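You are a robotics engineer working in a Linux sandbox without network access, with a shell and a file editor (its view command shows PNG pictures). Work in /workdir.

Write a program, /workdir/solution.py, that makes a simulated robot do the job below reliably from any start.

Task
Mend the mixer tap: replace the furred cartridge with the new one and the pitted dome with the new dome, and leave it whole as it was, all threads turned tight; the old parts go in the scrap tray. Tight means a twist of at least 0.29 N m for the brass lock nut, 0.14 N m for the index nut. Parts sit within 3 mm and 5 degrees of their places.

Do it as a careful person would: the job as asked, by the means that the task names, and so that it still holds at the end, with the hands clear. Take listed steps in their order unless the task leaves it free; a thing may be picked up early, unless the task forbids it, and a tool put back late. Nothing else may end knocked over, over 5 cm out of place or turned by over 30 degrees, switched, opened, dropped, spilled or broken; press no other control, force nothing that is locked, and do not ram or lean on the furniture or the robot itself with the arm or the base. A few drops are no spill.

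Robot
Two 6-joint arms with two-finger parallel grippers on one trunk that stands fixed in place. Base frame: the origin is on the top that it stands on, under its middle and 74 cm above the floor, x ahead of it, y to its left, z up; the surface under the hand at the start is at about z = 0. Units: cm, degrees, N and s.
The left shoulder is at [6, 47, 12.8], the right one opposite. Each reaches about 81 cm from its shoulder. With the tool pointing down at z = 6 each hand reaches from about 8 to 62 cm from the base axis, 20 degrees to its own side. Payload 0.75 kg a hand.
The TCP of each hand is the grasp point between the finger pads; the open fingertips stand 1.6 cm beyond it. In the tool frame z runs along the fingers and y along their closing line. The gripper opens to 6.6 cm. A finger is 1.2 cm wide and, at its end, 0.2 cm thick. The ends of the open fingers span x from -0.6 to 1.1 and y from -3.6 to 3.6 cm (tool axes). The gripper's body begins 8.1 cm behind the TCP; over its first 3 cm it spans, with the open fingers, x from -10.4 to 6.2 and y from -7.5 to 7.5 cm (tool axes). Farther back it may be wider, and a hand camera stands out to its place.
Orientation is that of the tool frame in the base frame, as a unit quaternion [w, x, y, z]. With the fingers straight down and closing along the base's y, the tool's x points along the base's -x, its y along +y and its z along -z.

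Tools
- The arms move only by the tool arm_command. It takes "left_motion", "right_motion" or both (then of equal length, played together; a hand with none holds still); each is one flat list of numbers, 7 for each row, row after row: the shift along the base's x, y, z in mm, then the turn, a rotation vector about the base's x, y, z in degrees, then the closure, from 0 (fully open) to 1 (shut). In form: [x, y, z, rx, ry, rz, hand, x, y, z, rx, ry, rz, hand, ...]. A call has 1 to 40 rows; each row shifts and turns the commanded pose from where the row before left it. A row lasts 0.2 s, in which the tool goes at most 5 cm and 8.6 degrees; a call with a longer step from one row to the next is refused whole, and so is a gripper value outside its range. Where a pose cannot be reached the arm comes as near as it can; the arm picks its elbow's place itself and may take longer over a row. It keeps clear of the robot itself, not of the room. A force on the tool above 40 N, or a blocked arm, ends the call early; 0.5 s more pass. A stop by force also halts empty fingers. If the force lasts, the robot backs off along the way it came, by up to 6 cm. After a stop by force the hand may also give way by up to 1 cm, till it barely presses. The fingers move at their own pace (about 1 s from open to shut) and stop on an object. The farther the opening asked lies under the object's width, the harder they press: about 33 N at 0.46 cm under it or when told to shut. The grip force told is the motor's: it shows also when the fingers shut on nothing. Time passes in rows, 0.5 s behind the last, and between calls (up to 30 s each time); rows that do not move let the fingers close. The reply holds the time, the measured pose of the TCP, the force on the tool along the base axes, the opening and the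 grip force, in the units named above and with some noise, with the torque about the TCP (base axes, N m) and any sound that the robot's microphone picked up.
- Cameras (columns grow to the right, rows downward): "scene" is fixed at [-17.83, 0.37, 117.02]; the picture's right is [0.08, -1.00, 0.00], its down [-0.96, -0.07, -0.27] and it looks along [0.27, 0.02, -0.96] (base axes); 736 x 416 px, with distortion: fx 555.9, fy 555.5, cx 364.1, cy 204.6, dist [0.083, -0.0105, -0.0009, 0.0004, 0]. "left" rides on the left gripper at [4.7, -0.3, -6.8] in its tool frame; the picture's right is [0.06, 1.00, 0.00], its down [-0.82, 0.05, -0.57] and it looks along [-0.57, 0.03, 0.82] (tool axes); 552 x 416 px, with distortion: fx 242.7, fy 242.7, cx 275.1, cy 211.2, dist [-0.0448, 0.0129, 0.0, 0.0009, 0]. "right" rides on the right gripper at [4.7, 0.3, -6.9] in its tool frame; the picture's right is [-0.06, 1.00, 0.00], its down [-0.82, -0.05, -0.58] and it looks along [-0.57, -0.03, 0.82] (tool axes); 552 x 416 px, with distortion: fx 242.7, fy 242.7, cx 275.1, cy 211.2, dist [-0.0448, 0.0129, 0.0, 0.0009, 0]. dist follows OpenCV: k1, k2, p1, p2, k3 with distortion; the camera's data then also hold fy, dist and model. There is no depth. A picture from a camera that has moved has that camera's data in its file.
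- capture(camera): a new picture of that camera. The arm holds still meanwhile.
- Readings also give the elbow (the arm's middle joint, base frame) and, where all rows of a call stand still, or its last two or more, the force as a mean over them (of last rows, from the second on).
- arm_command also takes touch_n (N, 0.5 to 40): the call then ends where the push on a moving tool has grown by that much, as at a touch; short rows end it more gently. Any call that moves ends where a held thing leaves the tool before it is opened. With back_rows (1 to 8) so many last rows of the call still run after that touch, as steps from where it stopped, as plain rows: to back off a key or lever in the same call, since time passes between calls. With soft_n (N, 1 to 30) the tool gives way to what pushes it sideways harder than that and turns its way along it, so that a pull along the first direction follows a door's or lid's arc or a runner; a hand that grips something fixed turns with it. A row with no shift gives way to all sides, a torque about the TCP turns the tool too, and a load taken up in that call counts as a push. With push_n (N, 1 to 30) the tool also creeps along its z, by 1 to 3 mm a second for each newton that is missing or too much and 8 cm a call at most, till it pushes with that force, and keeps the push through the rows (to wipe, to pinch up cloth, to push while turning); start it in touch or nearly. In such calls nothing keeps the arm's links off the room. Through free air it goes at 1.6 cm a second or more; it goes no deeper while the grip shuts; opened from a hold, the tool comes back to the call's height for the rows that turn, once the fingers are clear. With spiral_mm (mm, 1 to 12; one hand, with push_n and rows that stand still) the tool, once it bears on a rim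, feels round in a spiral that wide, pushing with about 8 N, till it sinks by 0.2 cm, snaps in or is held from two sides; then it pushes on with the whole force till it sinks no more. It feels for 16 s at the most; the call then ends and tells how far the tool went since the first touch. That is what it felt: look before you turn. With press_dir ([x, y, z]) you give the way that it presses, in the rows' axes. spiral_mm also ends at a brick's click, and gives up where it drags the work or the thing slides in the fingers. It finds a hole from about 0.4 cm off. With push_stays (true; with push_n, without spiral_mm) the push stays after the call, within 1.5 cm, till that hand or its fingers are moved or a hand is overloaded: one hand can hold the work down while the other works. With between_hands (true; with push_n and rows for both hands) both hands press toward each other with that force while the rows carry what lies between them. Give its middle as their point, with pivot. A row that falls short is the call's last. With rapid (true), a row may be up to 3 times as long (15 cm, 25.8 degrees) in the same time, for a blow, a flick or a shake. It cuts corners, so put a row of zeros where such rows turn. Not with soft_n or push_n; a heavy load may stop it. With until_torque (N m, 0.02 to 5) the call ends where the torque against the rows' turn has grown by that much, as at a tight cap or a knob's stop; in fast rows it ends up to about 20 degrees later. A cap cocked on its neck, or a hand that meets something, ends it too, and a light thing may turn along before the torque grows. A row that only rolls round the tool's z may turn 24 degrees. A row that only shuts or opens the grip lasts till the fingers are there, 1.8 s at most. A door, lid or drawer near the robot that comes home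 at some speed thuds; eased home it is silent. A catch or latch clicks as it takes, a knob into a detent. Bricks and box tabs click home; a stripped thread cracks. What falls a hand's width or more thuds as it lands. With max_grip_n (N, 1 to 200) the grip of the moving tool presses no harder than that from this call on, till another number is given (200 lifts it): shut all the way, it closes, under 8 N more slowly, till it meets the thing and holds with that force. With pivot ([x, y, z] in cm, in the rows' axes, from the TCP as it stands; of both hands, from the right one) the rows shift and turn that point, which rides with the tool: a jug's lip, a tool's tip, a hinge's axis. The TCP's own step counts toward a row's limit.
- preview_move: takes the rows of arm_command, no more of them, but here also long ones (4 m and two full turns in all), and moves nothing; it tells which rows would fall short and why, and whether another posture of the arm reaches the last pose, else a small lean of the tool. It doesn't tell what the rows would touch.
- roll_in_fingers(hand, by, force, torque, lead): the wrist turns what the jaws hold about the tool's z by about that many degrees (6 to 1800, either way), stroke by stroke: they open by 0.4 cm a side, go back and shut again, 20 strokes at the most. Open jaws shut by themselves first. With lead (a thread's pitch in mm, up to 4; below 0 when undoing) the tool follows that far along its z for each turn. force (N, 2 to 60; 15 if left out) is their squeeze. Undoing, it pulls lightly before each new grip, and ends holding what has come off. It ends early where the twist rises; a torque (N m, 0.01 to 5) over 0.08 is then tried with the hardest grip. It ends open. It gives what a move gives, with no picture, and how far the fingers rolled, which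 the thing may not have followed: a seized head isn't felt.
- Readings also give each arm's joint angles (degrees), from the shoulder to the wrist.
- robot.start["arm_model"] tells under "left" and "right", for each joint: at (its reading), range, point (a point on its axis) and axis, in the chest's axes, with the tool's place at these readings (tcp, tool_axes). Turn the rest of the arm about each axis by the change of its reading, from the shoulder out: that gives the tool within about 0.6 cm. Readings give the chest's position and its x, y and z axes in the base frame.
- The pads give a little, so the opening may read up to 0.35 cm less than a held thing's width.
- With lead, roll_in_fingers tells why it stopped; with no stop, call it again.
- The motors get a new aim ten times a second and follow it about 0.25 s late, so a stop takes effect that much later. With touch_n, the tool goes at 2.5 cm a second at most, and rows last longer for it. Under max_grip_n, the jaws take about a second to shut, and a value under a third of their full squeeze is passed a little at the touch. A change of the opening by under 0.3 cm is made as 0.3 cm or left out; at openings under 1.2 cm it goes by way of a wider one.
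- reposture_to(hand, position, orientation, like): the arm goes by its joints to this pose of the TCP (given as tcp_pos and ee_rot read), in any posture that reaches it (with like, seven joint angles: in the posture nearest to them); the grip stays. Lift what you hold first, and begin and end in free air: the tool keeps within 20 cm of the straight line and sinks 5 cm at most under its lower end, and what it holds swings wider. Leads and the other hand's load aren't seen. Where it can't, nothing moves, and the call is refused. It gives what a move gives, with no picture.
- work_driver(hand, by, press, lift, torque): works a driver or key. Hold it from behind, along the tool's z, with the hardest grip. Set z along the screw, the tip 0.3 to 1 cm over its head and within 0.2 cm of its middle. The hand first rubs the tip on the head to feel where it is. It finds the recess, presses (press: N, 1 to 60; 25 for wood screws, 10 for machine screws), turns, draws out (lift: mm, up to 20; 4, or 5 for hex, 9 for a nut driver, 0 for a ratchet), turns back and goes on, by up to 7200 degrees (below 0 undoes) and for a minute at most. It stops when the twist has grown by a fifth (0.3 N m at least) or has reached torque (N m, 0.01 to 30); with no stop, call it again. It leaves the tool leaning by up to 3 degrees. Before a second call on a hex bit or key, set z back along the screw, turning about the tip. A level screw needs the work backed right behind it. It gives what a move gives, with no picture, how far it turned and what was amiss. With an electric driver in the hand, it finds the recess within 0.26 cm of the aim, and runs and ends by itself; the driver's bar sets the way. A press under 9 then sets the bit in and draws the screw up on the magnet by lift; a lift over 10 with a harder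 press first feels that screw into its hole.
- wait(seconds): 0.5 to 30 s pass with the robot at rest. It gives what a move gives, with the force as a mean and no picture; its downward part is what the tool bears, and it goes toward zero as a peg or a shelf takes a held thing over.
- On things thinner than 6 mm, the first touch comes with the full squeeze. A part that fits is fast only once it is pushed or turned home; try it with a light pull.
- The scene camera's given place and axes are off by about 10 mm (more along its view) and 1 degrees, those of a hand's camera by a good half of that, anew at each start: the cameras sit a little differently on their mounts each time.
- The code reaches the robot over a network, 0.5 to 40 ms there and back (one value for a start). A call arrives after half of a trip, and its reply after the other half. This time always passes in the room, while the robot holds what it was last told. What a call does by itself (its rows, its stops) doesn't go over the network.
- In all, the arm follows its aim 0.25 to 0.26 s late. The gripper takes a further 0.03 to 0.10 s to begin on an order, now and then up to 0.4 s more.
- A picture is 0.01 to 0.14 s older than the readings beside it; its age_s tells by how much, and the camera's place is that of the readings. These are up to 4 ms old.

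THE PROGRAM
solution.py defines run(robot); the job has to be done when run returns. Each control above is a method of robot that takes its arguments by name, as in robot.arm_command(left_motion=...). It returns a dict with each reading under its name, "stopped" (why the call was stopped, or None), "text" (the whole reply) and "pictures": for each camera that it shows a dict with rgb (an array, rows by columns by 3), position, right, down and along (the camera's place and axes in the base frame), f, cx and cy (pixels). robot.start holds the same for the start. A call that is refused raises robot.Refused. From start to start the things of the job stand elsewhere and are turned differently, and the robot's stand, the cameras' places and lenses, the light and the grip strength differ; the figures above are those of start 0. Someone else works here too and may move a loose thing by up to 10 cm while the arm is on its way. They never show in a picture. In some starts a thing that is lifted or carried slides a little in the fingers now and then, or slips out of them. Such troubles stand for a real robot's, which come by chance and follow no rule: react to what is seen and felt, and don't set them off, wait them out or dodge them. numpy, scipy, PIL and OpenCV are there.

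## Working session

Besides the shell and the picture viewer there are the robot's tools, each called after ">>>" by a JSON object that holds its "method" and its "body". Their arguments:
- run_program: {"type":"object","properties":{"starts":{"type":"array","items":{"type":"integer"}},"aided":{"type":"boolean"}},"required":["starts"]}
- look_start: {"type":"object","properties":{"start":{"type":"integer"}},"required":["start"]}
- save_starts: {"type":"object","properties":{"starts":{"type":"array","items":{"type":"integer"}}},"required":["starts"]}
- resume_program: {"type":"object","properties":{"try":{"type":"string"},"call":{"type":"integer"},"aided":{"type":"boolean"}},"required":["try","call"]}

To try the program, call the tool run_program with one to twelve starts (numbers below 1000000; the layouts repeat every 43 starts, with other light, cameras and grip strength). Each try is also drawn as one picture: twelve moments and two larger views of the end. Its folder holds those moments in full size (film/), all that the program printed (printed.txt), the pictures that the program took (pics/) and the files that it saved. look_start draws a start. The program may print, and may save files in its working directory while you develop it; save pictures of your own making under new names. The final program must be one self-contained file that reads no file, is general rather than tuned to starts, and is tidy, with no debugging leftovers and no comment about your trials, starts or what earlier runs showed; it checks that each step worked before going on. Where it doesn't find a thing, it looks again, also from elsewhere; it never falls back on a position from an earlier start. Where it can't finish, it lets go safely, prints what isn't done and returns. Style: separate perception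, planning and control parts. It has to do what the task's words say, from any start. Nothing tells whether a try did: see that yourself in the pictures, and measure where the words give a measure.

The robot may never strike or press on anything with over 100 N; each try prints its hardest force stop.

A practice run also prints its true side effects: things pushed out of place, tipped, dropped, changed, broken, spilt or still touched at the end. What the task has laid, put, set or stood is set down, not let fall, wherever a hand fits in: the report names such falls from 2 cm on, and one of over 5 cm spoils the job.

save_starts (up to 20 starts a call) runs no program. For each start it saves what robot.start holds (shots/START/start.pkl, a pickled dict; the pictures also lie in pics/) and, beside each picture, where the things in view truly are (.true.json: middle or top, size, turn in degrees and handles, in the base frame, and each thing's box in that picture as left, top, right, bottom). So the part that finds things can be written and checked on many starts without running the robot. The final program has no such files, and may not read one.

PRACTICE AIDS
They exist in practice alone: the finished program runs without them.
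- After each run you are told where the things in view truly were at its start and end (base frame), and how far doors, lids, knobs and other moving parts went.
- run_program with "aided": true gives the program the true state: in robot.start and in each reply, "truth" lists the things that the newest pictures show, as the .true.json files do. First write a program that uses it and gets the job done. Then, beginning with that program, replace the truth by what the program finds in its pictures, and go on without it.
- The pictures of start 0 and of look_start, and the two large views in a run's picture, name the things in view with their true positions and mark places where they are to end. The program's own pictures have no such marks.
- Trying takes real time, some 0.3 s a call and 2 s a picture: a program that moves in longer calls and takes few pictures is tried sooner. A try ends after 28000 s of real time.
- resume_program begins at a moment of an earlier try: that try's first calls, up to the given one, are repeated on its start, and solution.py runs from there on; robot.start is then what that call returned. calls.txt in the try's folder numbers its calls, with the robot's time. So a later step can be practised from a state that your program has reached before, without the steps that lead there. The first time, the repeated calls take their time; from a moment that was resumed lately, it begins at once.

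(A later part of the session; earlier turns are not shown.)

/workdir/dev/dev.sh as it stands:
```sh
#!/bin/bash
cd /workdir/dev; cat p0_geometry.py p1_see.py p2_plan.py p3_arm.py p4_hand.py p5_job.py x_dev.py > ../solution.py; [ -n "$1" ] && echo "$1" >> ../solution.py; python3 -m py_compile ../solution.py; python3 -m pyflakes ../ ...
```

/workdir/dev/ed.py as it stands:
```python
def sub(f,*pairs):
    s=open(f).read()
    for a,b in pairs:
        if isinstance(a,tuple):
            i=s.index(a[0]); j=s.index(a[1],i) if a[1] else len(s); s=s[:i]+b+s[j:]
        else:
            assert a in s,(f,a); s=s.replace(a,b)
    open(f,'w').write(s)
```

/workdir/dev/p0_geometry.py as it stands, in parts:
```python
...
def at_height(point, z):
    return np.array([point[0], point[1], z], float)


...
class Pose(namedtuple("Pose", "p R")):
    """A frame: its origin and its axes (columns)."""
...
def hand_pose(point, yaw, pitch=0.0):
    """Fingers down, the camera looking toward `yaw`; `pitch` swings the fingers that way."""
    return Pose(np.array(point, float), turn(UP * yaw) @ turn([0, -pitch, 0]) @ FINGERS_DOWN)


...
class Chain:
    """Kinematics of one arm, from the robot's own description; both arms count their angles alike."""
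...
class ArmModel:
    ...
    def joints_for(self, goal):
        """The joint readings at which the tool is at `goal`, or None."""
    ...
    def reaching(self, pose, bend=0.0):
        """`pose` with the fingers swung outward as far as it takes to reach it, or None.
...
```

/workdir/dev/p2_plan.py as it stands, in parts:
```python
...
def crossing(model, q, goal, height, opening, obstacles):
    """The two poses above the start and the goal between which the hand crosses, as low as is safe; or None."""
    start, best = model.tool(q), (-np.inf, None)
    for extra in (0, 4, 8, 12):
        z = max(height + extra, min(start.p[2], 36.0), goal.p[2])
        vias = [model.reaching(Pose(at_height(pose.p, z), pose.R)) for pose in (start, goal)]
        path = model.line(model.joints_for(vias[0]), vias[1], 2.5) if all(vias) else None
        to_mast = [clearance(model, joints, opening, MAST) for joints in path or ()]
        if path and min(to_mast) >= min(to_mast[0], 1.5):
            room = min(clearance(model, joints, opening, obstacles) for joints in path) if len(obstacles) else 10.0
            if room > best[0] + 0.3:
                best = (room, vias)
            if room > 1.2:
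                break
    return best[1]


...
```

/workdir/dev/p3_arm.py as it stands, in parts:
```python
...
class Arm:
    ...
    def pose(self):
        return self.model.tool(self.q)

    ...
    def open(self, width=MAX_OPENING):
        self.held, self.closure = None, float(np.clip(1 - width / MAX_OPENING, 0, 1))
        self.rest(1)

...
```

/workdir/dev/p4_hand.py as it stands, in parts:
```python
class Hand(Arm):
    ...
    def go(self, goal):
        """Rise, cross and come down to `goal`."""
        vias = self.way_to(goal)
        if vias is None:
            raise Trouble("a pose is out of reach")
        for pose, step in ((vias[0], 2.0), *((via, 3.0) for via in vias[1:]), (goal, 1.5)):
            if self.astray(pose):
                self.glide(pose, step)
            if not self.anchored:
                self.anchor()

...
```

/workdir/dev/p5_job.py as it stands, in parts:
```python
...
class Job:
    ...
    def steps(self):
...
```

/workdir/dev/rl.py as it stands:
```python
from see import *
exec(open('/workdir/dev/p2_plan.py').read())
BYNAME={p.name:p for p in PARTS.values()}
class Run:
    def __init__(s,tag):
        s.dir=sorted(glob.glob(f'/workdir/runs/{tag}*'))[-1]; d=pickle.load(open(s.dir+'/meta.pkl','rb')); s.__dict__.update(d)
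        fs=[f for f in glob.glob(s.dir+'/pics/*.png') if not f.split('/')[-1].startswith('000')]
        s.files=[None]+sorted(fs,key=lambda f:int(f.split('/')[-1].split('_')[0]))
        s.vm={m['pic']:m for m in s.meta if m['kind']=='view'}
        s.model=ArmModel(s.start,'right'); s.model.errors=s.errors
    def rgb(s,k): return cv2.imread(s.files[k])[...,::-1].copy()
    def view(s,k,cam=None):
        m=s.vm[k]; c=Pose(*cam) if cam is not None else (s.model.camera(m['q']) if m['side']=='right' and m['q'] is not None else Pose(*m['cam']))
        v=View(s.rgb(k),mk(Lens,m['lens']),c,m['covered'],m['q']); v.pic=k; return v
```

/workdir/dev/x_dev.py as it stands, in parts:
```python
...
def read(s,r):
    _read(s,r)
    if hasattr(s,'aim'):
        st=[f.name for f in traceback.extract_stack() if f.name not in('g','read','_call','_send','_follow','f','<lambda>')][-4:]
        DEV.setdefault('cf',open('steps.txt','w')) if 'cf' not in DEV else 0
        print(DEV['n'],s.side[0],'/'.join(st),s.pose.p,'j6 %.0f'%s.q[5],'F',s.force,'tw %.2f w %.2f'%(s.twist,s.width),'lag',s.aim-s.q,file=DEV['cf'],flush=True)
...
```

```bash
cd /workdir/runs; grep -n -B14 -A14 'TROUBLE' 054_start271/log.txt | cut -c1-260; echo; grep -A50 '> mount index nut' 054_start256/log.txt | cut -c1-260; grep -A50 '> mount index nut' 054_start255/log.txt | grep _tighten| cut -c1-260
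```

```text
73- 310   > grip_on_tap lock nut -60.41
74- 317    see_on_tap lock nut -> [33.98 -3.73 12.96]/121 s0.59 TRUE [34. -5. 13.] tilt 0 err [ 0.01  0.02 -0.04]
75- 323    slide [33.97 -3.76 15.7 ]/y-60/t0 4.00 -> -0.03 p [33.94 -3.83 15.67] F [-3.1 -6.6 -1.5]
76- 325    close 30.00 -> 4.73
77- 325   > unscrew lock nut
78- 336    close 30.00 -> 4.65
79- 350    close 30.00 -> 4.73
80- 368    close 30.00 -> 4.68
81- 381    close 30.00 -> 4.68
82- 391    slide [33.99 -3.85 17.75]/y-233/t1 7.00 -> -0.13 p [33.98 -3.91 17.87] F [-5.3 -8.5 -4.1]
83- 394   inspect -> True lock nut hold [-0.04 -0.01  2.65] pitch 1.0 s0.72 TRUE [34.  -5.  21.2] tilt 0 err [ 0.02 -0.06  0.02]
84- 394  > park
85- 394   plan_put [ 26. -21.   0.] None -> [ 26. -21.   0.]/-120
86- 397   TEXT arm_command ['stopped in row 7 (right hand): the force on the tool passed its limit at 40 N (the readings are from after the stop); the commanded pose is now the measured one']
87: 397   !! TROUBLE in park the arm was stopped on its way p [31.63 -5.71 23.09] w 4.65
88- 397  > free_hand
89- 397   > park
90- 397    plan_put [ 26. -21.   0.] None -> [ 26. -21.   0.]/-120
91- 402    spot_is_bare 39 True
92- 402    > set_down [ 26. -21.   0.]/-120
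93- 406     inspect -> True lock nut hold [-0.37 -0.05  2.72] pitch -17.1 s0.70 TRUE [ 25.6 -21.7   1.9] tilt 37 err [ 0.52 -0.23  1.5 ]
94- 415     slide [ 26.22 -20.61   1.71]/y58/t17 3.00 -> 1.43 p [ 26.25 -20.58   3.14] F [-1.2 -0.5  9.1]
95- 420        find 41 lock nut [[ 26.3  -20.58  -0.14]/-120 s0.71, [ 26.3  -20.58  -0.15]/-120 s0.71]
96- 420     measure lock nut [ 26.03 -20.97   0.  ]/-120 2.00 -> [ 26.3  -20.58  -0.14]/-120 TRUE [ 25.9 -21.5   0. ] tilt 0 err [ 0.43 -0.32 -0.14]
97- 422  > pick lock nut
98- 422   plan_pick right lock nut [ 26.3  -20.58   0.  ]/-120 -> [ 26.3  -20.58   2.7 ]/y45/t0 room 3.9
99- 422   > stand_up lock nut
100- 422    > locate lock nut
101- 422     > seek_standing lock nut [ 26.3  -20.58   0.  ]/-120

 958  > mount index nut
 958   plan_put [24.08 -0.16 19.7 ] None -> [24.08 -0.16 19.7 ]/-15
 958   > lower_onto_tap .
 963    inspect -> True index nut hold [-0.08 -0.    1.91] pitch 0.2 s0.81 TRUE [24.2 -0.1 21.9] tilt 1 err [-0.04 -0.03  0.04]
 973    settle slow 10 [-0.01 -0.03  0.13] elbow 41
 981    slide [24.06 -0.24 21.71]/y75/t0 2.00 -> 0.25 p [24.04 -0.27 21.96] F [ 2.1  4.6 10.7]
 983    slide [24.06 -0.24 21.11]/y75/t0 2.00 -> 0.85 p [24.04 -0.27 21.96] F [2.9 6.2 9.6]
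 987   > grip_on_tap index nut 186.40
 992    see_on_tap index nut -> [24.09 -0.12 20.1 ]/121 s0.76 TRUE [24.   0.  20.1] tilt 0 err [ 0.01  0.04 -0.  ]
1000    slide [24.08 -0.16 22.1 ]/y-174/t0 4.00 -> -0.15 p [24.09 -0.15 21.95] F [ 5.9 12.8  4.9]
1001    close 30.00 -> 2.23
1001   > screw_on index nut
1008    _tighten [0.08, 4.50, 0.14] [0.10, 0.10, 0.10] 40.00 -> [235.00, None] z 21.83 [0.09 0.12 0.11 0.09 0.12 0.07]
1016    close 30.00 -> 2.26
1023    _tighten [0.08, 4.50, 0.14] [0.10, 0.10, 0.10] 40.00 -> [235.00, None] z 21.63 [0.1  0.07 0.08 0.09 0.11 0.12]
1033    close 30.00 -> 2.29
1040    _tighten [0.08, 4.50, 0.14] [0.10, 0.10, 0.10] 40.00 -> [235.00, None] z 21.86 [0.1  0.06 0.12 0.07 0.11 0.09]
1044    close 30.00 -> 2.29
1051    _tighten [0.08, 4.50, 0.14] [0.10, 0.10, 0.10] 40.00 -> [235.00, None] z 21.82 [0.15 0.1  0.11 0.04 0.11 0.11]
1056    close 30.00 -> 2.26
1081    _tighten [0.08, 4.50, 0.14] [0.10, 0.10, 0.10] 10.00 -> [235.00, None] z 21.81 [0.09 0.05 0.1  0.1  0.07 0.09 0.09 0.08 0.07 0.09 0.12 0.06 0.09 0.13 0.13 0.07 0.09 0.11 0.11 0.14 0.14 0.1 ]
1087    close 30.00 -> 2.26
1112    _tighten [0.08, 4.50, 0.14] [0.10, 0.10, 0.10] 10.00 -> [235.00, None] z 21.56 [0.14 0.1  0.1  0.13 0.08 0.07 0.1  0.1  0.08 0.08 0.08 0.1  0.09 0.09 0.12 0.06 0.09 0.11 0.08 0.1  0.13 0.14]
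1117    close 30.00 -> 2.28
1133    _tighten [0.08, 4.50, 0.14] [0.10, 0.10, 0.10] 10.00 -> [49.00, 0.23] z 21.78 [0.11 0.1  0.14 0.27 0.31 0.32 0.34]
1141    close 30.00 -> 2.29
1160    _tighten [0.08, 4.50, 0.14] [0.10, 0.10, 0.10] 3.00 -> [18.00, 0.23] z 21.83 [0.27 0.26 0.24 0.28 0.32 0.37]
1163   > sits index nut
1167    see_on_tap index nut -> [24.07 -0.17 19.68]/121 s0.80 TRUE [24.   0.  19.7] tilt 0 err [-0.01 -0.   -0.02]
1167 > check_scrap
1167  > discard pitted dome
1167   > locate_tray
1175   > locate pitted dome
1175    > seek_standing pitted dome [ 22.99 -31.15   0.4 ]/75
1179        find 79 pitted dome [[ 23.14 -31.02   0.21]/0 s0.89, [ 23.56 -33.87   0.41]/0 s0.05]
1179  > discard furred cartridge
1179   > locate_tray
1185   > locate furred cartridge
1185    > seek_standing furred cartridge [ 20.07 -24.46   0.4 ]/120
1188        find 82 furred cartridge [[ 20.15 -24.24   0.44]/-0 s0.59, [ 30.5  -11.49   0.4 ]/-0 s0.00]
1188 > free_hand
1194 END t 1334.2 real 1093 cpu 50 mem 233
 941    _tighten [0.08, 4.50, 0.14] [0.10, 0.10, 0.10] 40.00 -> [235.00, None] z 22.05 [0.06 0.09 0.08 0.1  0.09 0.09]
 953    _tighten [0.08, 4.50, 0.14] [0.10, 0.10, 0.10] 40.00 -> [235.00, None] z 21.68 [0.1  0.08 0.06 0.11 0.07 0.13]
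 965    _tighten [0.08, 4.50, 0.14] [0.10, 0.10, 0.10] 40.00 -> [235.00, None] z 21.79 [0.11 0.07 0.1  0.08 0.05 0.11]
 980    _tighten [0.08, 4.50, 0.14] [0.10, 0.10, 0.10] 40.00 -> [235.00, None] z 21.80 [0.11 0.07 0.05 0.11 0.05 0.14]
1009    _tighten [0.08, 4.50, 0.14] [0.10, 0.10, 0.10] 10.00 -> [235.00, None] z 21.77 [0.13 0.08 0.12 0.15 0.06 0.11 0.06 0.12 0.12 0.12 0.09 0.13 0.14 0.12 0.12 0.13 0.11 0.11 0.09 0.1  0.07 0.1 ]
1043    _tighten [0.08, 4.50, 0.14] [0.10, 0.10, 0.10] 10.00 -> [235.00, None] z 21.90 [0.06 0.12 0.06 0.1  0.07 0.07 0.07 0.09 0.09 0.1  0.12 0.1  0.14 0.12 0.06 0.09 0.07 0.08 0.16 0.11 0.13 0.09]
1070    _tighten [0.08, 4.50, 0.14] [0.10, 0.10, 0.10] 10.00 -> [45.00, 0.25] z 22.04 [0.15 0.24 0.32 0.28 0.33 0.16 0.33 0.37]
1092    _tighten [0.08, 4.50, 0.14] [0.10, 0.10, 0.10] 3.00 -> [12.00, 0.24] z 21.98 [0.25 0.33 0.27 0.35]
```

```bash
cd /workdir/runs; awk '$1>=388 && $1<=402' 054_start271/steps.txt | cut -c1-220; sed -n 390,400p 054_start271/calls.txt; grep fit_tap 054_start271/log.txt | head -6 | tail -2 | cut -c1-250; grep swing 054_start271/log.txt
```

```text
388 r unscrew/rises/slide/lean [33.92 -3.94 16.98] j6 -72 F [-4.8 -6.9 -3.9] tw -0.01 w 4.68 lag [-0.01 -0.71 -1.17  0.02  0.07  0.1 ]
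389 r unscrew/rises/slide/lean [33.99 -3.88 17.31] j6 -73 F [-3.  -3.5 -3.1] tw -0.02 w 4.68 lag [-0.03 -0.97 -0.92  0.11  0.01  0.2 ]
390 r unscrew/rises/slide/lean [33.98 -3.92 17.51] j6 -72 F [-5.7 -8.3 -4.3] tw 0.08 w 4.68 lag [-0.04 -0.59 -1.28  0.21  0.21  0.57]
391 r unscrew/rises/slide/lean [33.98 -3.91 17.87] j6 -72 F [-5.3 -8.5 -4.1] tw -0.08 w 4.68 lag [-0.01 -0.8  -0.79  0.21 -0.25 -0.47]
392 r carry/carry/glide/travel [33.87 -3.77 23.87] j6 -73 F [ -7.1 -10.   -6.7] tw -0.07 w 4.68 lag [-0.09 -0.89 -0.39 -0.08 -0.22 -0.01]
393 r inspect/look/picture/rest [34.   -3.86 23.87] j6 -73 F [-4.7 -7.6 -5. ] tw -0.02 w 4.68 lag [-0.04 -0.89 -0.4   0.24 -0.23  0.09]
395 r look_at/go/glide/travel [33.98 -3.55 24.14] j6 -73 F [4.  5.5 0.5] tw -0.05 w 4.68 lag [-0.19 -1.69 -0.23  0.12 -0.06 -0.01]
396 r park/look_at/go/anchor [34.07 -3.42 23.56] j6 -73 F [ 1.1  0.5 -3. ] tw 0.02 w 4.68 lag [-0.03 -1.22 -1.89 -0.    0.87 -0.03]
397 r look_at/go/glide/travel [31.63 -5.71 23.09] j6 -52 F [-3.8 -8.2 -5.2] tw -0.06 w 4.65 lag [ 18.63 -32.31  38.92   0.8   -7.12  73.71]
398 r look_at/go/glide/travel [32.17 -5.84 25.97] j6 -52 F [-5.6 -8.8 -7.2] tw 0.01 w 4.65 lag [ 0.55 -0.37  0.55  0.18 -0.12  0.3 ]
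399 r park/look_at/go/anchor [32.16 -5.89 26.03] j6 -52 F [-0.5  1.2 -0.8] tw -0.05 w 4.65 lag [-0.   -1.24 -0.34  0.01 -0.3  -0.02]
400 r look_at/go/glide/travel [ 13.6  -14.25  24.95] j6 21 F [3.3 6.3 1. ] tw 0.09 w 4.65 lag [ 0.35 -1.29 -0.29 -0.13 -0.1   0.81]
401 r look_at/look/picture/rest [ 13.61 -14.27  24.87] j6 22 F [2.7 6.1 1. ] tw 0.10 w 4.65 lag [ 0.37 -1.25 -0.5  -0.12  0.07  0.71]
390 487.7 s arm_command
391 488.7 s arm_command
392 492.0 s arm_command
393 492.9 s arm_command
394 492.9 s capture
395 494.9 s arm_command
396 495.7 s reposture_to
397 497.4 s arm_command
398 499.0 s arm_command
399 499.8 s reposture_to
400 503.1 s arm_command
  67   fit_tap [., ., .] index nut 19.70 0.80 3 -> None [4, 3, 3, 3, 3, 3, 2, 2, 4, 4] q 29 [ 0.07  0.14 -0.39  2.67 -3.02  2.55  0.69  0.61 -0.18  0.42 -0.48  0.19] [34.61 -4.17  0.98]
 559    fit_tap [., ., .] shape 0.00 -> None [1, 1, 1, 1] q 3 [ 0.66 -0.31 -1.17 -0.76  1.1  -2.72 -0.01 -0.   -0.05 -0.13 -0.06 -0.62] [34.02 -3.9   1.83]
  67  swing 0.84 -> None
 579   swing 2.37 -> None
```

```bash
cd /workdir/runs; python3 - <<'EOF'
import glob,re,numpy as np
rows=[]
for d in sorted(glob.glob('05[0234]_*')):
    L=open(d+'/steps.txt').read().splitlines()
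    P=[(l.split()[2],np.array(re.search(r'\[([^\]]*)\]',l).group(1).split(),float),l) for l in L]
    for i,(n,p,l) in enumerate(P):
        if n.endswith('go/anchor'):
            rows.append((p[2]-P[i-1][1][2],d,l.split()[0],l.split()[1],n,p,np.linalg.norm((p-P[i-1][1])[:2])))
rows.sort(key=lambda r:r[0])
print(len(rows))
for r in rows[:14]+rows[-6:]: print('%.2f'%r[0],*r[1:6],'%.2f'%r[6])
EOF
```

```text
1121
-0.58 054_start271 396 r park/look_at/go/anchor [34.07 -3.42 23.56] 0.16
-0.42 052_start228 906 r confirm/look_at/go/anchor [34.13 -3.45 23.64] 0.11
-0.42 052_start229 411 r park/look_at/go/anchor [24.34  0.68 24.51] 0.15
-0.35 054_start271 947 r confirm/look_at/go/anchor [33.98 -3.53 23.73] 0.13
-0.28 053_start249 783 r confirm/look_at/go/anchor [24.03 -0.21 23.75] 0.16
-0.28 053_start249 847 r confirm/look_at/go/anchor [24.09 -0.18 23.66] 0.13
-0.28 053_start249 1141 r <genexpr>/look_at/go/anchor [24.04 -0.33 24.55] 0.17
-0.27 054_start271 753 r tighten/grip_on_tap/go/anchor [33.96 -3.55 23.69] 0.11
-0.26 053_start249 594 r confirm/look_at/go/anchor [23.91 -0.49 23.52] 0.13
-0.24 054_start255 485 r lower/lower_onto_tap/go/anchor [ 44.05 -16.06  20.54] 0.13
-0.24 053_start249 967 r tighten/grip_on_tap/go/anchor [24.16 -0.18 24.39] 0.11
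-0.24 054_start252 792 r confirm/look_at/go/anchor [28.89 -4.84 23.19] 0.14
-0.23 054_start271 177 r park/look_at/go/anchor [33.78 -3.94 23.65] 0.02
-0.18 050_start185 446 r <genexpr>/look_at/go/anchor [33.95 -3.85 23.81] 0.10
0.36 054_start253 289 r <genexpr>/look_at/go/anchor [ 2.397e+01 -2.000e-02  2.547e+01] 0.09
0.41 052_start229 961 r tighten/grip_on_tap/go/anchor [24.04 -0.07 25.27] 0.09
0.42 050_start142 863 r confirm/look_at/go/anchor [33.91 -3.83 24.4 ] 0.14
0.44 052_start228 185 r park/look_at/go/anchor [33.96 -3.68 24.95] 0.14
0.47 050_start142 968 r confirm/look_at/go/anchor [33.86 -3.9  24.51] 0.11
0.48 050_start142 183 r park/look_at/go/anchor [34.2  -3.59 24.75] 0.16
```

```bash
cd /workdir/dev && cat > e56.py <<'EOF'
from ed import sub
sub('p2_plan.py', ("vias = [model.reaching(Pose(at_height(pose.p, z), pose.R)) for pose in (start, goal)]",
 "vias = [model.reaching(Pose(at_height(pose.p, z), pose.R), Chain.BENT_ELBOW) for pose in (start, goal)]"))
sub('p4_hand.py', ('''        """Rise, cross and come down to `goal`."""''','''        """Rise, make up for any height that is still missing, cross, and come down to `goal`."""'''),
("for via in vias[1:]), (goal, 1.5)):", "for via in vias), (goal, 1.5)):"))
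EOF
python3 e56.py && ./dev.sh; cat > t17.py <<'EOF'
from rl import *
r=Run('054_start271'); m=r.model
for z in (21.7,23,24,24.85,26,27,28):
    for yaw in (-233,-60,60):
        p=hand_pose(at_height(r.tap,z),yaw); out=[]
        for b in (0,26):
            o=m.reaching(p,b); out.append((round(float(np.degrees(np.arccos(min(1,-o.R[2,2]))))),round(m.joints_for(o)[2])))
        print(z,yaw,out)
EOF
python3 t17.py
```

```text
21.7 -233 [(0, 37), (0, 37)]
21.7 -60 [(0, 37), (0, 37)]
21.7 60 [(0, 37), (0, 37)]
23 -233 [(0, 31), (0, 31)]
23 -60 [(0, 31), (0, 31)]
23 60 [(0, 31), (0, 31)]
24 -233 [(0, 24), (5, 40)]
24 -60 [(0, 24), (5, 40)]
24 60 [(0, 24), (5, 40)]
24.85 -233 [(5, 37), (5, 37)]
24.85 -60 [(5, 37), (5, 37)]
24.85 60 [(5, 37), (5, 37)]
26 -233 [(5, 30), (5, 30)]
26 -60 [(5, 30), (5, 30)]
26 60 [(5, 30), (5, 30)]
27 -233 [(5, 22), (10, 40)]
27 -60 [(5, 22), (10, 40)]
27 60 [(5, 22), (10, 40)]
28 -233 [(10, 35), (10, 35)]
28 -60 [(10, 35), (10, 35)]
28 60 [(10, 35), (10, 35)]
```

>>> {"method": "run_program", "body": {"starts": [267,310,314,357,260,261,262,263,264,265,266,268], "aided": true}}

```text
start 267: the program ran to its end; ended at 1392 s after 1221 calls; force stops 0; side effects: none; picture: runs/055_start267/film.png
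truly, at the start (base frame, cm): new cartridge middle [31.4, -18.4, 5.0], turned 125.0 degrees; new dome middle [49.3, -12.5, 2.2], turned -105.0 degrees; tap lever middle [32.3, -2.0, 19.0], turned -150.0 degrees; index nut middle [34.0, -5.0, 20.5], turned -150.0 degrees; pitted dome middle [34.0, -5.0, 15.1], turned -150.0 degrees; mixer scrap top [37.1, -37.9, 0.4], turned -97.0 degrees; large float middle [15.0, -29.0, 1.3], turned -79.0 degrees; scrap tray middle [37.1, -37.9, 1.3], turned -97.0 degrees
truly, at the end (base frame, cm): new dome middle [34.0, -5.0, 15.1], turned -30.0 degrees; tap lever middle [32.3, -2.0, 19.0], turned -150.0 degrees; index nut middle [34.0, -5.0, 20.5], turned -68.0 degrees; furred cartridge middle [34.4, -34.4, 5.4], turned 148.0 degrees; pitted dome middle [39.0, -40.3, 2.6], turned -167.0 degrees; mixer scrap top [37.2, -37.9, 0.4], turned -97.0 degrees; scrap tray middle [37.2, -37.9, 1.3], turned -97.0 degrees; large float middle [15.0, -29.0, 1.3], turned -79.0 degrees
The lock nut is tightened to about 0.56 N m.
The index nut is tightened to about 0.24 N m.
The tap is mended.

start 310: the program ran to its end; ended at 1373 s after 1205 calls; force stops 0; side effects: none; picture: runs/055_start310/film.png
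truly, at the start (base frame, cm): new cartridge middle [31.4, -18.4, 5.0], turned 125.0 degrees; new dome middle [49.3, -12.5, 2.2], turned -105.0 degrees; tap lever middle [32.3, -2.0, 19.0], turned -150.0 degrees; index nut middle [34.0, -5.0, 20.5], turned -150.0 degrees; pitted dome middle [34.0, -5.0, 15.1], turned -150.0 degrees; mixer scrap top [37.1, -37.9, 0.4], turned -97.0 degrees; large float middle [15.0, -29.0, 1.3], turned -79.0 degrees; scrap tray middle [37.1, -37.9, 1.3], turned -97.0 degrees
truly, at the end (base frame, cm): new dome middle [34.1, -4.9, 15.1], turned -30.0 degrees; tap lever middle [32.3, -2.0, 19.0], turned -150.0 degrees; index nut middle [34.0, -5.0, 20.5], turned -59.0 degrees; furred cartridge middle [34.4, -34.4, 5.4], turned -166.0 degrees; pitted dome middle [38.9, -40.4, 2.6], turned -166.0 degrees; mixer scrap top [37.2, -37.9, 0.4], turned -97.0 degrees; scrap tray middle [37.2, -37.9, 1.3], turned -97.0 degrees; large float middle [15.0, -29.0, 1.3], turned -79.0 degrees
The lock nut is not where it was; trying again.
The lock nut is tightened to about 0.54 N m.
The index nut is tightened to about 0.23 N m.
The tap is mended.

start 314: the program ran to its end; ended at 1552 s after 1295 calls; force stops 0; side effects: none; picture: runs/055_start314/film.png
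truly, at the start (base frame, cm): new cartridge middle [32.0, 10.9, 5.0], turned 52.0 degrees; new dome middle [18.8, -0.1, 2.2], turned -117.0 degrees; tap lever middle [32.3, -2.0, 19.0], turned -150.0 degrees; index nut middle [34.0, -5.0, 20.5], turned -150.0 degrees; pitted dome middle [34.0, -5.0, 15.1], turned -150.0 degrees; mixer scrap top [40.9, -22.5, 0.4], turned -82.0 degrees; tap leaflet middle [52.3, 33.4, 13.3], turned -110.0 degrees; large float middle [15.0, -29.0, 1.3], turned -79.0 degrees; scrap tray middle [40.9, -22.5, 1.3], turned -82.0 degrees
truly, at the end (base frame, cm): new cartridge middle [34.0, -4.9, 15.6], turned 96.0 degrees; new dome middle [34.0, -5.1, 15.1], turned 137.0 degrees; brass lock nut middle [34.0, -5.0, 14.7], turned 111.0 degrees; tap lever middle [32.3, -2.0, 19.0], turned -150.0 degrees; index nut middle [34.0, -5.0, 20.5], turned -78.0 degrees; furred cartridge middle [37.3, -19.8, 5.4], turned 163.0 degrees; pitted dome middle [43.1, -24.3, 2.6], turned -151.0 degrees; mixer scrap top [40.9, -22.5, 0.4], turned -82.0 degrees; tap leaflet middle [52.3, 33.4, 13.3], turned -110.0 degrees; large float middle [15.0, -29.0, 1.3], turned -79.0 degrees
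The part left the fingers; trying again.
The lock nut is tightened to about 0.46 N m.
The index nut is tightened to about 0.27 N m.
The tap is mended.

start 357: the program ran to its end; ended at 1594 s after 1308 calls; force stops 0; side effects: none; picture: runs/055_start357/film.png
truly, at the start (base frame, cm): new cartridge middle [31.9, 10.9, 5.0], turned 52.0 degrees; new dome middle [18.8, -0.1, 2.2], turned -117.0 degrees; tap lever middle [32.3, -2.0, 19.0], turned -150.0 degrees; index nut middle [34.0, -5.0, 20.5], turned -150.0 degrees; pitted dome middle [34.0, -5.0, 15.1], turned -150.0 degrees; mixer scrap top [40.9, -22.5, 0.4], turned -82.0 degrees; scrap tray middle [40.9, -22.5, 1.3], turned -82.0 degrees; tap leaflet middle [52.3, 33.4, 13.3], turned -110.0 degrees; large float middle [15.0, -29.0, 1.3], turned -79.0 degrees
truly, at the end (base frame, cm): new cartridge middle [34.0, -4.9, 15.6], turned 96.0 degrees; new dome middle [34.0, -4.9, 15.1], turned 137.0 degrees; brass lock nut middle [34.0, -5.0, 14.7], turned -160.0 degrees; tap lever middle [32.3, -2.0, 19.0], turned -151.0 degrees; index nut middle [34.0, -5.0, 20.5], turned -80.0 degrees; furred cartridge middle [37.2, -19.7, 5.4], turned 164.0 degrees; pitted dome middle [43.3, -24.3, 2.6], turned -151.0 degrees; mixer scrap top [40.9, -22.5, 0.4], turned -82.0 degrees; tap leaflet middle [52.3, 33.4, 13.3], turned -110.0 degrees; large float middle [15.0, -29.0, 1.3], turned -79.0 degrees; small float middle [7.0, -65.0, 1.1], turned -7.0 degrees
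The lock nut is tightened to about 0.58 N m.
The lever doesn't point the way it did; trying again.
The index nut is tightened to about 0.23 N m.
The tap is mended.

start 260: the program ran to its end; ended at 1473 s after 1231 calls; force stops 0; side effects: none; picture: runs/055_start260/film.png
truly, at the start (base frame, cm): new cartridge middle [11.9, 0.1, 5.0], turned -48.0 degrees; new dome middle [20.5, -13.2, 2.2], turned -108.0 degrees; tap lever middle [22.3, 3.0, 19.0], turned -150.0 degrees; index nut middle [24.0, 0.0, 20.5], turned -150.0 degrees; pitted dome middle [24.0, 0.0, 15.1], turned -150.0 degrees; mixer scrap top [32.3, -31.6, 0.4], turned -84.0 degrees; tap leaflet middle [42.8, 39.8, 13.3], turned -92.0 degrees; scrap tray middle [32.3, -31.6, 1.3], turned -84.0 degrees; large float middle [5.0, -24.0, 1.3], turned -79.0 degrees
truly, at the end (base frame, cm): new dome middle [24.0, 0.0, 15.1], turned 57.0 degrees; tap lever middle [22.2, 2.9, 19.0], turned -149.0 degrees; index nut middle [24.0, 0.0, 20.5], turned -64.0 degrees; furred cartridge middle [28.7, -28.8, 5.4], turned 149.0 degrees; pitted dome middle [34.7, -33.4, 2.6], turned -165.0 degrees; mixer scrap top [32.3, -31.6, 0.4], turned -84.0 degrees; tap leaflet middle [42.8, 39.8, 13.3], turned -92.0 degrees; scrap tray middle [32.3, -31.6, 1.3], turned -84.0 degrees; easing oil cap middle [66.0, -58.0, 15.2], turned -103.0 degrees
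The part left the fingers; trying again.
The arm was stopped on its way; trying again.
The lock nut is tightened to about 0.59 N m.
The part left the fingers; trying again.
The arm was stopped on its way; trying again.
The index nut is tightened to about 0.24 N m.
The tap is mended.

start 261: the program ran to its end; ended at 1220 s after 1132 calls; force stops 0; side effects: none; picture: runs/055_start261/film.png
truly, at the start (base frame, cm): new cartridge middle [9.5, -6.8, 5.0], turned 159.0 degrees; new dome middle [29.1, -22.3, 2.2], turned -59.0 degrees; tap lever middle [17.3, -2.0, 19.0], turned -150.0 degrees; index nut middle [19.0, -5.0, 20.5], turned -150.0 degrees; pitted dome middle [19.0, -5.0, 15.1], turned -150.0 degrees; mixer scrap top [26.9, -38.0, 0.4], turned -81.0 degrees; scrap tray middle [26.9, -38.0, 1.3], turned -81.0 degrees; tap leaflet middle [45.7, 16.8, 13.3], turned -91.0 degrees; large float middle [0.0, -29.0, 1.3], turned -79.0 degrees
truly, at the end (base frame, cm): new dome middle [19.0, -5.0, 15.1], turned -29.0 degrees; tap lever middle [17.3, -2.0, 19.0], turned -150.0 degrees; index nut middle [19.0, -5.0, 20.5], turned -80.0 degrees; furred cartridge middle [23.3, -35.4, 5.4], turned 151.0 degrees; pitted dome middle [29.3, -39.6, 2.6], turned 105.0 degrees; mixer scrap top [26.9, -38.0, 0.4], turned -81.0 degrees; scrap tray middle [26.9, -38.0, 1.3], turned -81.0 degrees; easing oil cap middle [61.0, -63.0, 15.2], turned -103.0 degrees; tap leaflet middle [45.7, 16.8, 13.3], turned -91.0 degrees; tap grease lid middle [59.0, -50.0, 4.2], turned -86.0 degrees; tap grease tub middle [59.0, -50.0, 2.4], turned -86.0 degrees
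The lock nut is tightened to about 0.47 N m.
The index nut is tightened to about 0.23 N m.
The tap is mended.

start 262: the program ran to its end; ended at 1207 s after 1106 calls; force stops 0; side effects: none; picture: runs/055_start262/film.png
truly, at the start (base frame, cm): new cartridge middle [51.4, -23.1, 5.0], turned -119.0 degrees; new dome middle [10.9, -18.7, 2.2], turned -50.0 degrees; tap lever middle [27.3, -2.0, 19.0], turned -150.0 degrees; index nut middle [29.0, -5.0, 20.5], turned -150.0 degrees; pitted dome middle [29.0, -5.0, 15.1], turned -150.0 degrees; mixer scrap top [24.8, -37.7, 0.4], turned -87.0 degrees; tap leaflet middle [41.5, 27.5, 13.3], turned -83.0 degrees; scrap tray middle [24.8, -37.7, 1.3], turned -87.0 degrees; large float middle [10.0, -29.0, 1.3], turned -79.0 degrees
truly, at the end (base frame, cm): new dome middle [29.0, -5.1, 15.1], turned -64.0 degrees; tap lever middle [27.3, -2.0, 19.0], turned -151.0 degrees; index nut middle [29.0, -5.0, 20.5], turned -76.0 degrees; furred cartridge middle [27.8, -34.4, 5.4], turned -166.0 degrees; pitted dome middle [22.9, -40.2, 2.6], turned -78.0 degrees; mixer scrap top [24.8, -37.7, 0.4], turned -87.0 degrees; tap leaflet middle [41.5, 27.5, 13.3], turned -83.0 degrees; scrap tray middle [24.8, -37.7, 1.3], turned -87.0 degrees; large float middle [10.0, -29.0, 1.3], turned -79.0 degrees
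The lock nut is tightened to about 0.63 N m.
The index nut is tightened to about 0.24 N m.
The tap is mended.

start 263: the program ran to its end; ended at 1311 s after 1132 calls; force stops 0; side effects: none; picture: runs/055_start263/film.png
truly, at the start (base frame, cm): new cartridge middle [14.2, -2.5, 5.0], turned -118.0 degrees; new dome middle [39.3, -8.5, 2.2], turned -95.0 degrees; tap lever middle [22.3, 3.0, 19.0], turned -150.0 degrees; index nut middle [24.0, 0.0, 20.5], turned -150.0 degrees; pitted dome middle [24.0, 0.0, 15.1], turned -150.0 degrees; mixer scrap top [20.2, -24.7, 0.4], turned -51.0 degrees; scrap tray middle [20.2, -24.7, 1.3], turned -51.0 degrees; tap leaflet middle [53.5, 33.7, 13.3], turned -99.0 degrees; large float middle [5.0, -24.0, 1.3], turned -79.0 degrees
truly, at the end (base frame, cm): new dome middle [24.0, -0.1, 15.1], turned -110.0 degrees; tap lever middle [22.2, 2.9, 19.0], turned -149.0 degrees; index nut middle [24.0, 0.0, 20.5], turned -69.0 degrees; furred cartridge middle [20.5, -20.3, 5.4], turned -150.0 degrees; pitted dome middle [19.7, -27.6, 2.6], turned 136.0 degrees; mixer scrap top [20.2, -24.7, 0.4], turned -51.0 degrees; tap leaflet middle [53.5, 33.7, 13.3], turned -99.0 degrees; easing oil cap middle [66.0, -58.0, 15.2], turned -103.0 degrees; scrap tray middle [20.2, -24.7, 1.3], turned -51.0 degrees
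The lock nut is tightened to about 0.53 N m.
The index nut is tightened to about 0.31 N m.
The tap is mended.

start 264: the program ran to its end; ended at 1178 s after 1096 calls; force stops 0; side effects: none; picture: runs/055_start264/film.png
truly, at the start (base frame, cm): new cartridge middle [29.4, -24.8, 5.0], turned 125.0 degrees; new dome middle [6.8, -9.8, 2.2], turned -20.0 degrees; tap lever middle [17.3, -2.0, 19.0], turned -150.0 degrees; index nut middle [19.0, -5.0, 20.5], turned -150.0 degrees; pitted dome middle [19.0, -5.0, 15.1], turned -150.0 degrees; mixer scrap top [16.5, -29.1, 0.4], turned -95.0 degrees; tap leaflet middle [46.8, 30.6, 13.3], turned -78.0 degrees; scrap tray middle [16.5, -29.1, 1.3], turned -95.0 degrees; easing oil cap middle [61.0, -63.0, 15.2], turned -103.0 degrees; tap grease lid middle [59.0, -50.0, 4.2], turned -86.0 degrees; tap grease tub middle [59.0, -50.0, 2.4], turned -86.0 degrees
truly, at the end (base frame, cm): new dome middle [19.0, -5.0, 15.1], turned 86.0 degrees; tap lever middle [17.3, -2.0, 19.0], turned -150.0 degrees; index nut middle [19.0, -5.0, 20.5], turned -63.0 degrees; furred cartridge middle [20.0, -26.3, 5.4], turned 180.0 degrees; pitted dome middle [14.2, -31.1, 2.6], turned -172.0 degrees; mixer scrap top [16.6, -29.1, 0.4], turned -95.0 degrees; tap leaflet middle [46.8, 30.6, 13.3], turned -78.0 degrees; easing oil cap middle [61.0, -63.0, 15.2], turned -103.0 degrees; scrap tray middle [16.6, -29.1, 1.3], turned -95.0 degrees; tap grease lid middle [59.0, -50.0, 4.2], turned -86.0 degrees; tap grease tub middle [59.0, -50.0, 2.4], turned -86.0 degrees
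The lock nut is tightened to about 0.50 N m.
The index nut is tightened to about 0.32 N m.
The tap is mended.

start 265: the program ran to its end; ended at 1311 s after 1141 calls; force stops 0; side effects: none; picture: runs/055_start265/film.png
truly, at the start (base frame, cm): new cartridge middle [36.4, -11.4, 5.0], turned -41.0 degrees; new dome middle [15.1, -7.0, 2.2], turned 72.0 degrees; tap lever middle [22.3, 3.0, 19.0], turned -150.0 degrees; index nut middle [24.0, 0.0, 20.5], turned -150.0 degrees; pitted dome middle [24.0, 0.0, 15.1], turned -150.0 degrees; mixer scrap top [22.5, -31.9, 0.4], turned -125.0 degrees; scrap tray middle [22.5, -31.9, 1.3], turned -125.0 degrees; large float middle [5.0, -24.0, 1.3], turned -79.0 degrees
truly, at the end (base frame, cm): new dome middle [24.1, 0.0, 15.1], turned -48.0 degrees; tap lever middle [22.3, 3.0, 19.0], turned -150.0 degrees; index nut middle [24.0, 0.0, 20.5], turned -51.0 degrees; furred cartridge middle [21.5, -27.8, 5.4], turned -164.0 degrees; pitted dome middle [22.8, -34.9, 2.6], turned 151.0 degrees; mixer scrap top [22.5, -31.9, 0.4], turned -125.0 degrees; scrap tray middle [22.5, -31.9, 1.3], turned -125.0 degrees; easing oil cap middle [66.0, -58.0, 15.2], turned -103.0 degrees
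The lock nut is tightened to about 0.62 N m.
The index nut is tightened to about 0.25 N m.
The tap is mended.

start 266: the program ran to its end; ended at 1237 s after 1168 calls; force stops 0; side effects: none; picture: runs/055_start266/film.png
truly, at the start (base frame, cm): new cartridge middle [27.8, -16.5, 5.0], turned 59.0 degrees; new dome middle [16.4, -16.8, 2.2], turned -107.0 degrees; tap lever middle [22.3, -2.0, 19.0], turned -150.0 degrees; index nut middle [24.0, -5.0, 20.5], turned -150.0 degrees; pitted dome middle [24.0, -5.0, 15.1], turned -150.0 degrees; mixer scrap top [32.2, -35.4, 0.4], turned -73.0 degrees; tap leaflet middle [48.2, 34.5, 13.3], turned -86.0 degrees; scrap tray middle [32.2, -35.4, 1.3], turned -73.0 degrees; easing oil cap middle [66.0, -63.0, 15.2], turned -103.0 degrees; tap grease lid middle [64.0, -50.0, 4.2], turned -86.0 degrees; large float middle [5.0, -29.0, 1.3], turned -79.0 degrees
truly, at the end (base frame, cm): new dome middle [23.9, -5.0, 15.1], turned 117.0 degrees; tap lever middle [22.1, -2.2, 19.0], turned -147.0 degrees; index nut middle [24.0, -5.0, 20.5], turned -77.0 degrees; furred cartridge middle [34.7, -31.1, 5.4], turned 166.0 degrees; pitted dome middle [31.1, -37.7, 2.6], turned -149.0 degrees; mixer scrap top [32.2, -35.4, 0.4], turned -73.0 degrees; tap leaflet middle [48.2, 34.5, 13.3], turned -86.0 degrees; scrap tray middle [32.2, -35.4, 1.3], turned -73.0 degrees; easing oil cap middle [66.0, -63.0, 15.2], turned -103.0 degrees
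The lock nut is tightened to about 0.49 N m.
The index nut is not where it was; trying again.
The index nut is tightened to about 0.24 N m.
The tap is mended.

start 268: the program ran to its end; ended at 1290 s after 1126 calls; force stops 0; side effects: none; picture: runs/055_start268/film.png
truly, at the start (base frame, cm): new cartridge middle [8.9, 1.1, 5.0], turned -3.0 degrees; new dome middle [41.7, 0.2, 2.2], turned -53.0 degrees; tap lever middle [22.3, 3.0, 19.0], turned -150.0 degrees; index nut middle [24.0, 0.0, 20.5], turned -150.0 degrees; pitted dome middle [24.0, 0.0, 15.1], turned -150.0 degrees; mixer scrap top [32.0, -29.2, 0.4], turned -96.0 degrees; tap leaflet middle [51.2, 36.6, 13.3], turned -93.0 degrees; scrap tray middle [32.0, -29.2, 1.3], turned -96.0 degrees
truly, at the end (base frame, cm): new dome middle [24.0, 0.1, 15.1], turned 7.0 degrees; tap lever middle [22.2, 2.9, 19.0], turned -149.0 degrees; index nut middle [24.0, 0.0, 20.5], turned -96.0 degrees; furred cartridge middle [29.1, -25.7, 5.4], turned -179.0 degrees; pitted dome middle [33.9, -31.4, 2.6], turned -179.0 degrees; mixer scrap top [32.2, -29.2, 0.4], turned -95.0 degrees; tap leaflet middle [51.2, 36.6, 13.3], turned -93.0 degrees; scrap tray middle [32.2, -29.2, 1.3], turned -95.0 degrees; easing oil cap middle [66.0, -58.0, 15.2], turned -103.0 degrees
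The lock nut is tightened to about 0.53 N m.
The lever is not where it was; trying again.
The index nut is tightened to about 0.23 N m.
The tap is mended.
```

```bash
cd /workdir; ls; ls dev; grep -B12 -A8 TROUBLE runs/055_start260/log.txt | cut -c1-220 | head -150
```

```text
__pycache__
dev
dev_bak33
dev_bak38
dev_bak40
dev_bak43
dev_bak46
dev_bak48
dev_bak50
pics
runs
shots
solution.py
solution_v1.py
start0
view
G
L
M
__pycache__
base.py
cam.py
dev.sh
e.py
e1.py
e2.py
e3.py
e34.py
e36.py
e39.py
e4.py
e40.py
e41.py
e42.py
e43.py
e44.py
e45.py
e46.py
e47.py
e48.py
e49.py
e50.py
e51.py
e52.py
e53.py
e54.py
e55.py
e56.py
ed.py
fing.py
kin.py
lay.py
lib.py
lv.py
mk.sh
mont.py
p0_geometry.py
p1_see.py
p2_plan.py
p3_arm.py
p4_hand.py
p5_job.py
pv.py
pz.py
q.pkl
q.py
q2.py
rl.py
see.py
study.py
summ.py
t1.py
t10.py
t11.py
t12.py
t13.py
t14.py
t15.py
t16.py
t17.py
t2.py
t3.py
t4.py
t5.py
t6.py
t7.out
t7.py
t8.py
t9.py
t_l13.py
t_tall.py
t_tall2.py
t_tall3.py
tall.pkl
view
x_dev.py
x_early.py
x_exp.py
x_p.py
x_probe.py
x_q.py
x_run.py
 389   spot_is_bare 39 True
 389   > set_down [  8. -12.   0.]/-105
 393    inspect -> True lock nut hold [0.   0.   2.69] pitch 1.1 s0.67 TRUE [  7.8 -11.9   3.5] tilt 1 err [ 0.11 -0.22 -0.01]
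 401    slide [  8.   -12.05   1.69]/y86/t1 3.00 -> 0.93 p [  8.05 -12.04   2.62] F [ 0.7 -0.7 10.3]
 406       find 41 lock nut [[  8.1  -12.03  -0.16]/-105 s0.60, [  8.1  -12.03  -0.16]/-105 s0.60]
 406    measure lock nut [  8.05 -11.99   0.  ]/-105 2.00 -> [  8.1  -12.03  -0.16]/-105 TRUE [  7.9 -11.9   0. ] tilt 0 err [ 0.16 -0.23 -0.16]
 406 > discard furred cartridge
 406  > detach furred cartridge
 406   > grip_on_tap furred cartridge 69.05
 413    see_on_tap furred cartridge -> [24.05  0.06 10.59]/121 s0.60 TRUE [24.   0.  10.6] tilt 0 err [ 0.02 -0.04 -0.01]
 420    slide [24.03  0.1  16.1 ]/y69/t0 4.00 -> -0.07 p [24.02  0.11 16.03] F [ 4.9 11.9  0.9]
 421    close 30.00 -> 3.34
 428   !! TROUBLE in slide the part left the fingers p [24.12  0.3  18.89] w 2.69
 428  > free_hand
 429   TEXT arm_command ['stopped in row 1 (right hand): the held thing left the tool; the commanded pose is now the measured one']
 429   !! TROUBLE in free_hand the arm was stopped on its way p [24.14  0.29 18.9 ] w 2.27
 429  > free_hand
 434  > detach furred cartridge
 434   > grip_on_tap furred cartridge 69.05
 448    find_leaning [43, 44, 45] [24.07  0.11 11.54]/121 s0.53 tilt 0 dir -86 mid [24.07  0.11 16.54] [([24.0, 0.0, 16.6], 0)]
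 448    see_on_tap furred cartridge -> [24.07  0.11 11.54]/121 s0.60 TRUE [24.   0.  11.6] tilt 0 err [ 0.04  0.   -0.06]
 458    slide [24.03  0.1  17.04]/y69/t0 4.00 -> -0.29 p [24.01  0.03 16.75] F [ 0.4  2.1 -0.8]
 466    close 30.00 -> 3.34
 477   slide [24.01 -0.02 19.64]/y69/t0 30.00 -> 0.01 p [23.97 -0.08 19.63] F [ -3.9 -11.2  -4.6]
--
 841   plan_pick right lever [ 49.08 -33.9    0.  ]/56 -> [ 49.08 -33.9    2.  ]/y31/t0 room 5.7
 841   > stand_up lever
 841    > locate lever
 841     > seek_standing lever [ 49.08 -33.9    0.  ]/56
 846         find 67 lever [[ 49.1  -33.8    0.03]/57 s0.50, [ 52.76 -27.3   -0.01]/-114 s0.14, [ 38.25 -34.37   0.01]/96 s0.12]
 846   plan_pick right lever [ 49.1  -33.8    0.03]/57 -> [ 49.1  -33.8    2.03]/y32/t0 room 5.7
 846   plan_pick right lever [ 49.1  -33.8    0.03]/57 -> [ 49.1  -33.8    2.03]/y32/t0 room 5.7
 846   > grip lever [ 49.1  -33.8    0.03]/57 [ 49.1  -33.8    2.03]/y32/t0
 851       find 68 lever [[ 49.03 -33.91   0.13]/57 s0.48, [ 49.03 -33.91   0.13]/57 s0.48]
 851    measure lever [ 49.1  -33.8    0.03]/57 3.00 -> [ 49.03 -33.91   0.13]/57 TRUE [ 48.77 -34.26   0.  ] tilt 0 err [0.22 0.25 0.13]
 857    slide [ 49.03 -33.91   2.13]/y32/t0 4.00 -> -0.02 p [ 48.98 -33.94   2.11] F [ 1.4 -0.9  2.2]
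 858    close 30.00 -> 4.29
 859   !! TROUBLE in pick the part left the fingers p [ 49.18 -33.85   6.12] w 3.58
 859  > free_hand
 860   TEXT arm_command ['stopped in row 1 (right hand): the held thing left the tool; the commanded pose is now the measured one']
 860   !! TROUBLE in free_hand the arm was stopped on its way p [ 49.1  -33.89   6.26] w 0.0
 860  > free_hand
 865  > pick lever
 865   > stand_up lever
 865    > locate lever
 865     > seek_fallen lever [ 49.24 -33.82   0.  ]/0
 874      areas [7.0, 16.8] largest 48
 874      find_covered [69, 70, 71] [(62.0, -44.0), (48.7, -30.2)]
 888      find_fallen [72, 73, 74] [ 48.68 -30.21   0.  ] [ 47.9  -33.13  -0.04]/72 s0.62 all ['0.62', '0.29', '0.21', '0.17'] mid [ 47.9  -33.13   1.16] [([48.7, -30.2, 1.7], 0)] 10s OK
```

```bash
cd /workdir; cat runs/055_start260/printed.txt | cut -c1-200 | tail -60; wc -l dev/p*.py
```

```text
The part left the fingers; trying again.
The arm was stopped on its way; trying again.
The lock nut is tightened to about 0.59 N m.
The part left the fingers; trying again.
The arm was stopped on its way; trying again.
The index nut is tightened to about 0.24 N m.
The tap is mended.
   272 dev/p0_geometry.py
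   634 dev/p1_see.py
   377 dev/p2_plan.py
   239 dev/p3_arm.py
   414 dev/p4_hand.py
   434 dev/p5_job.py
    18 dev/pv.py
    14 dev/pz.py
  2402 total
```

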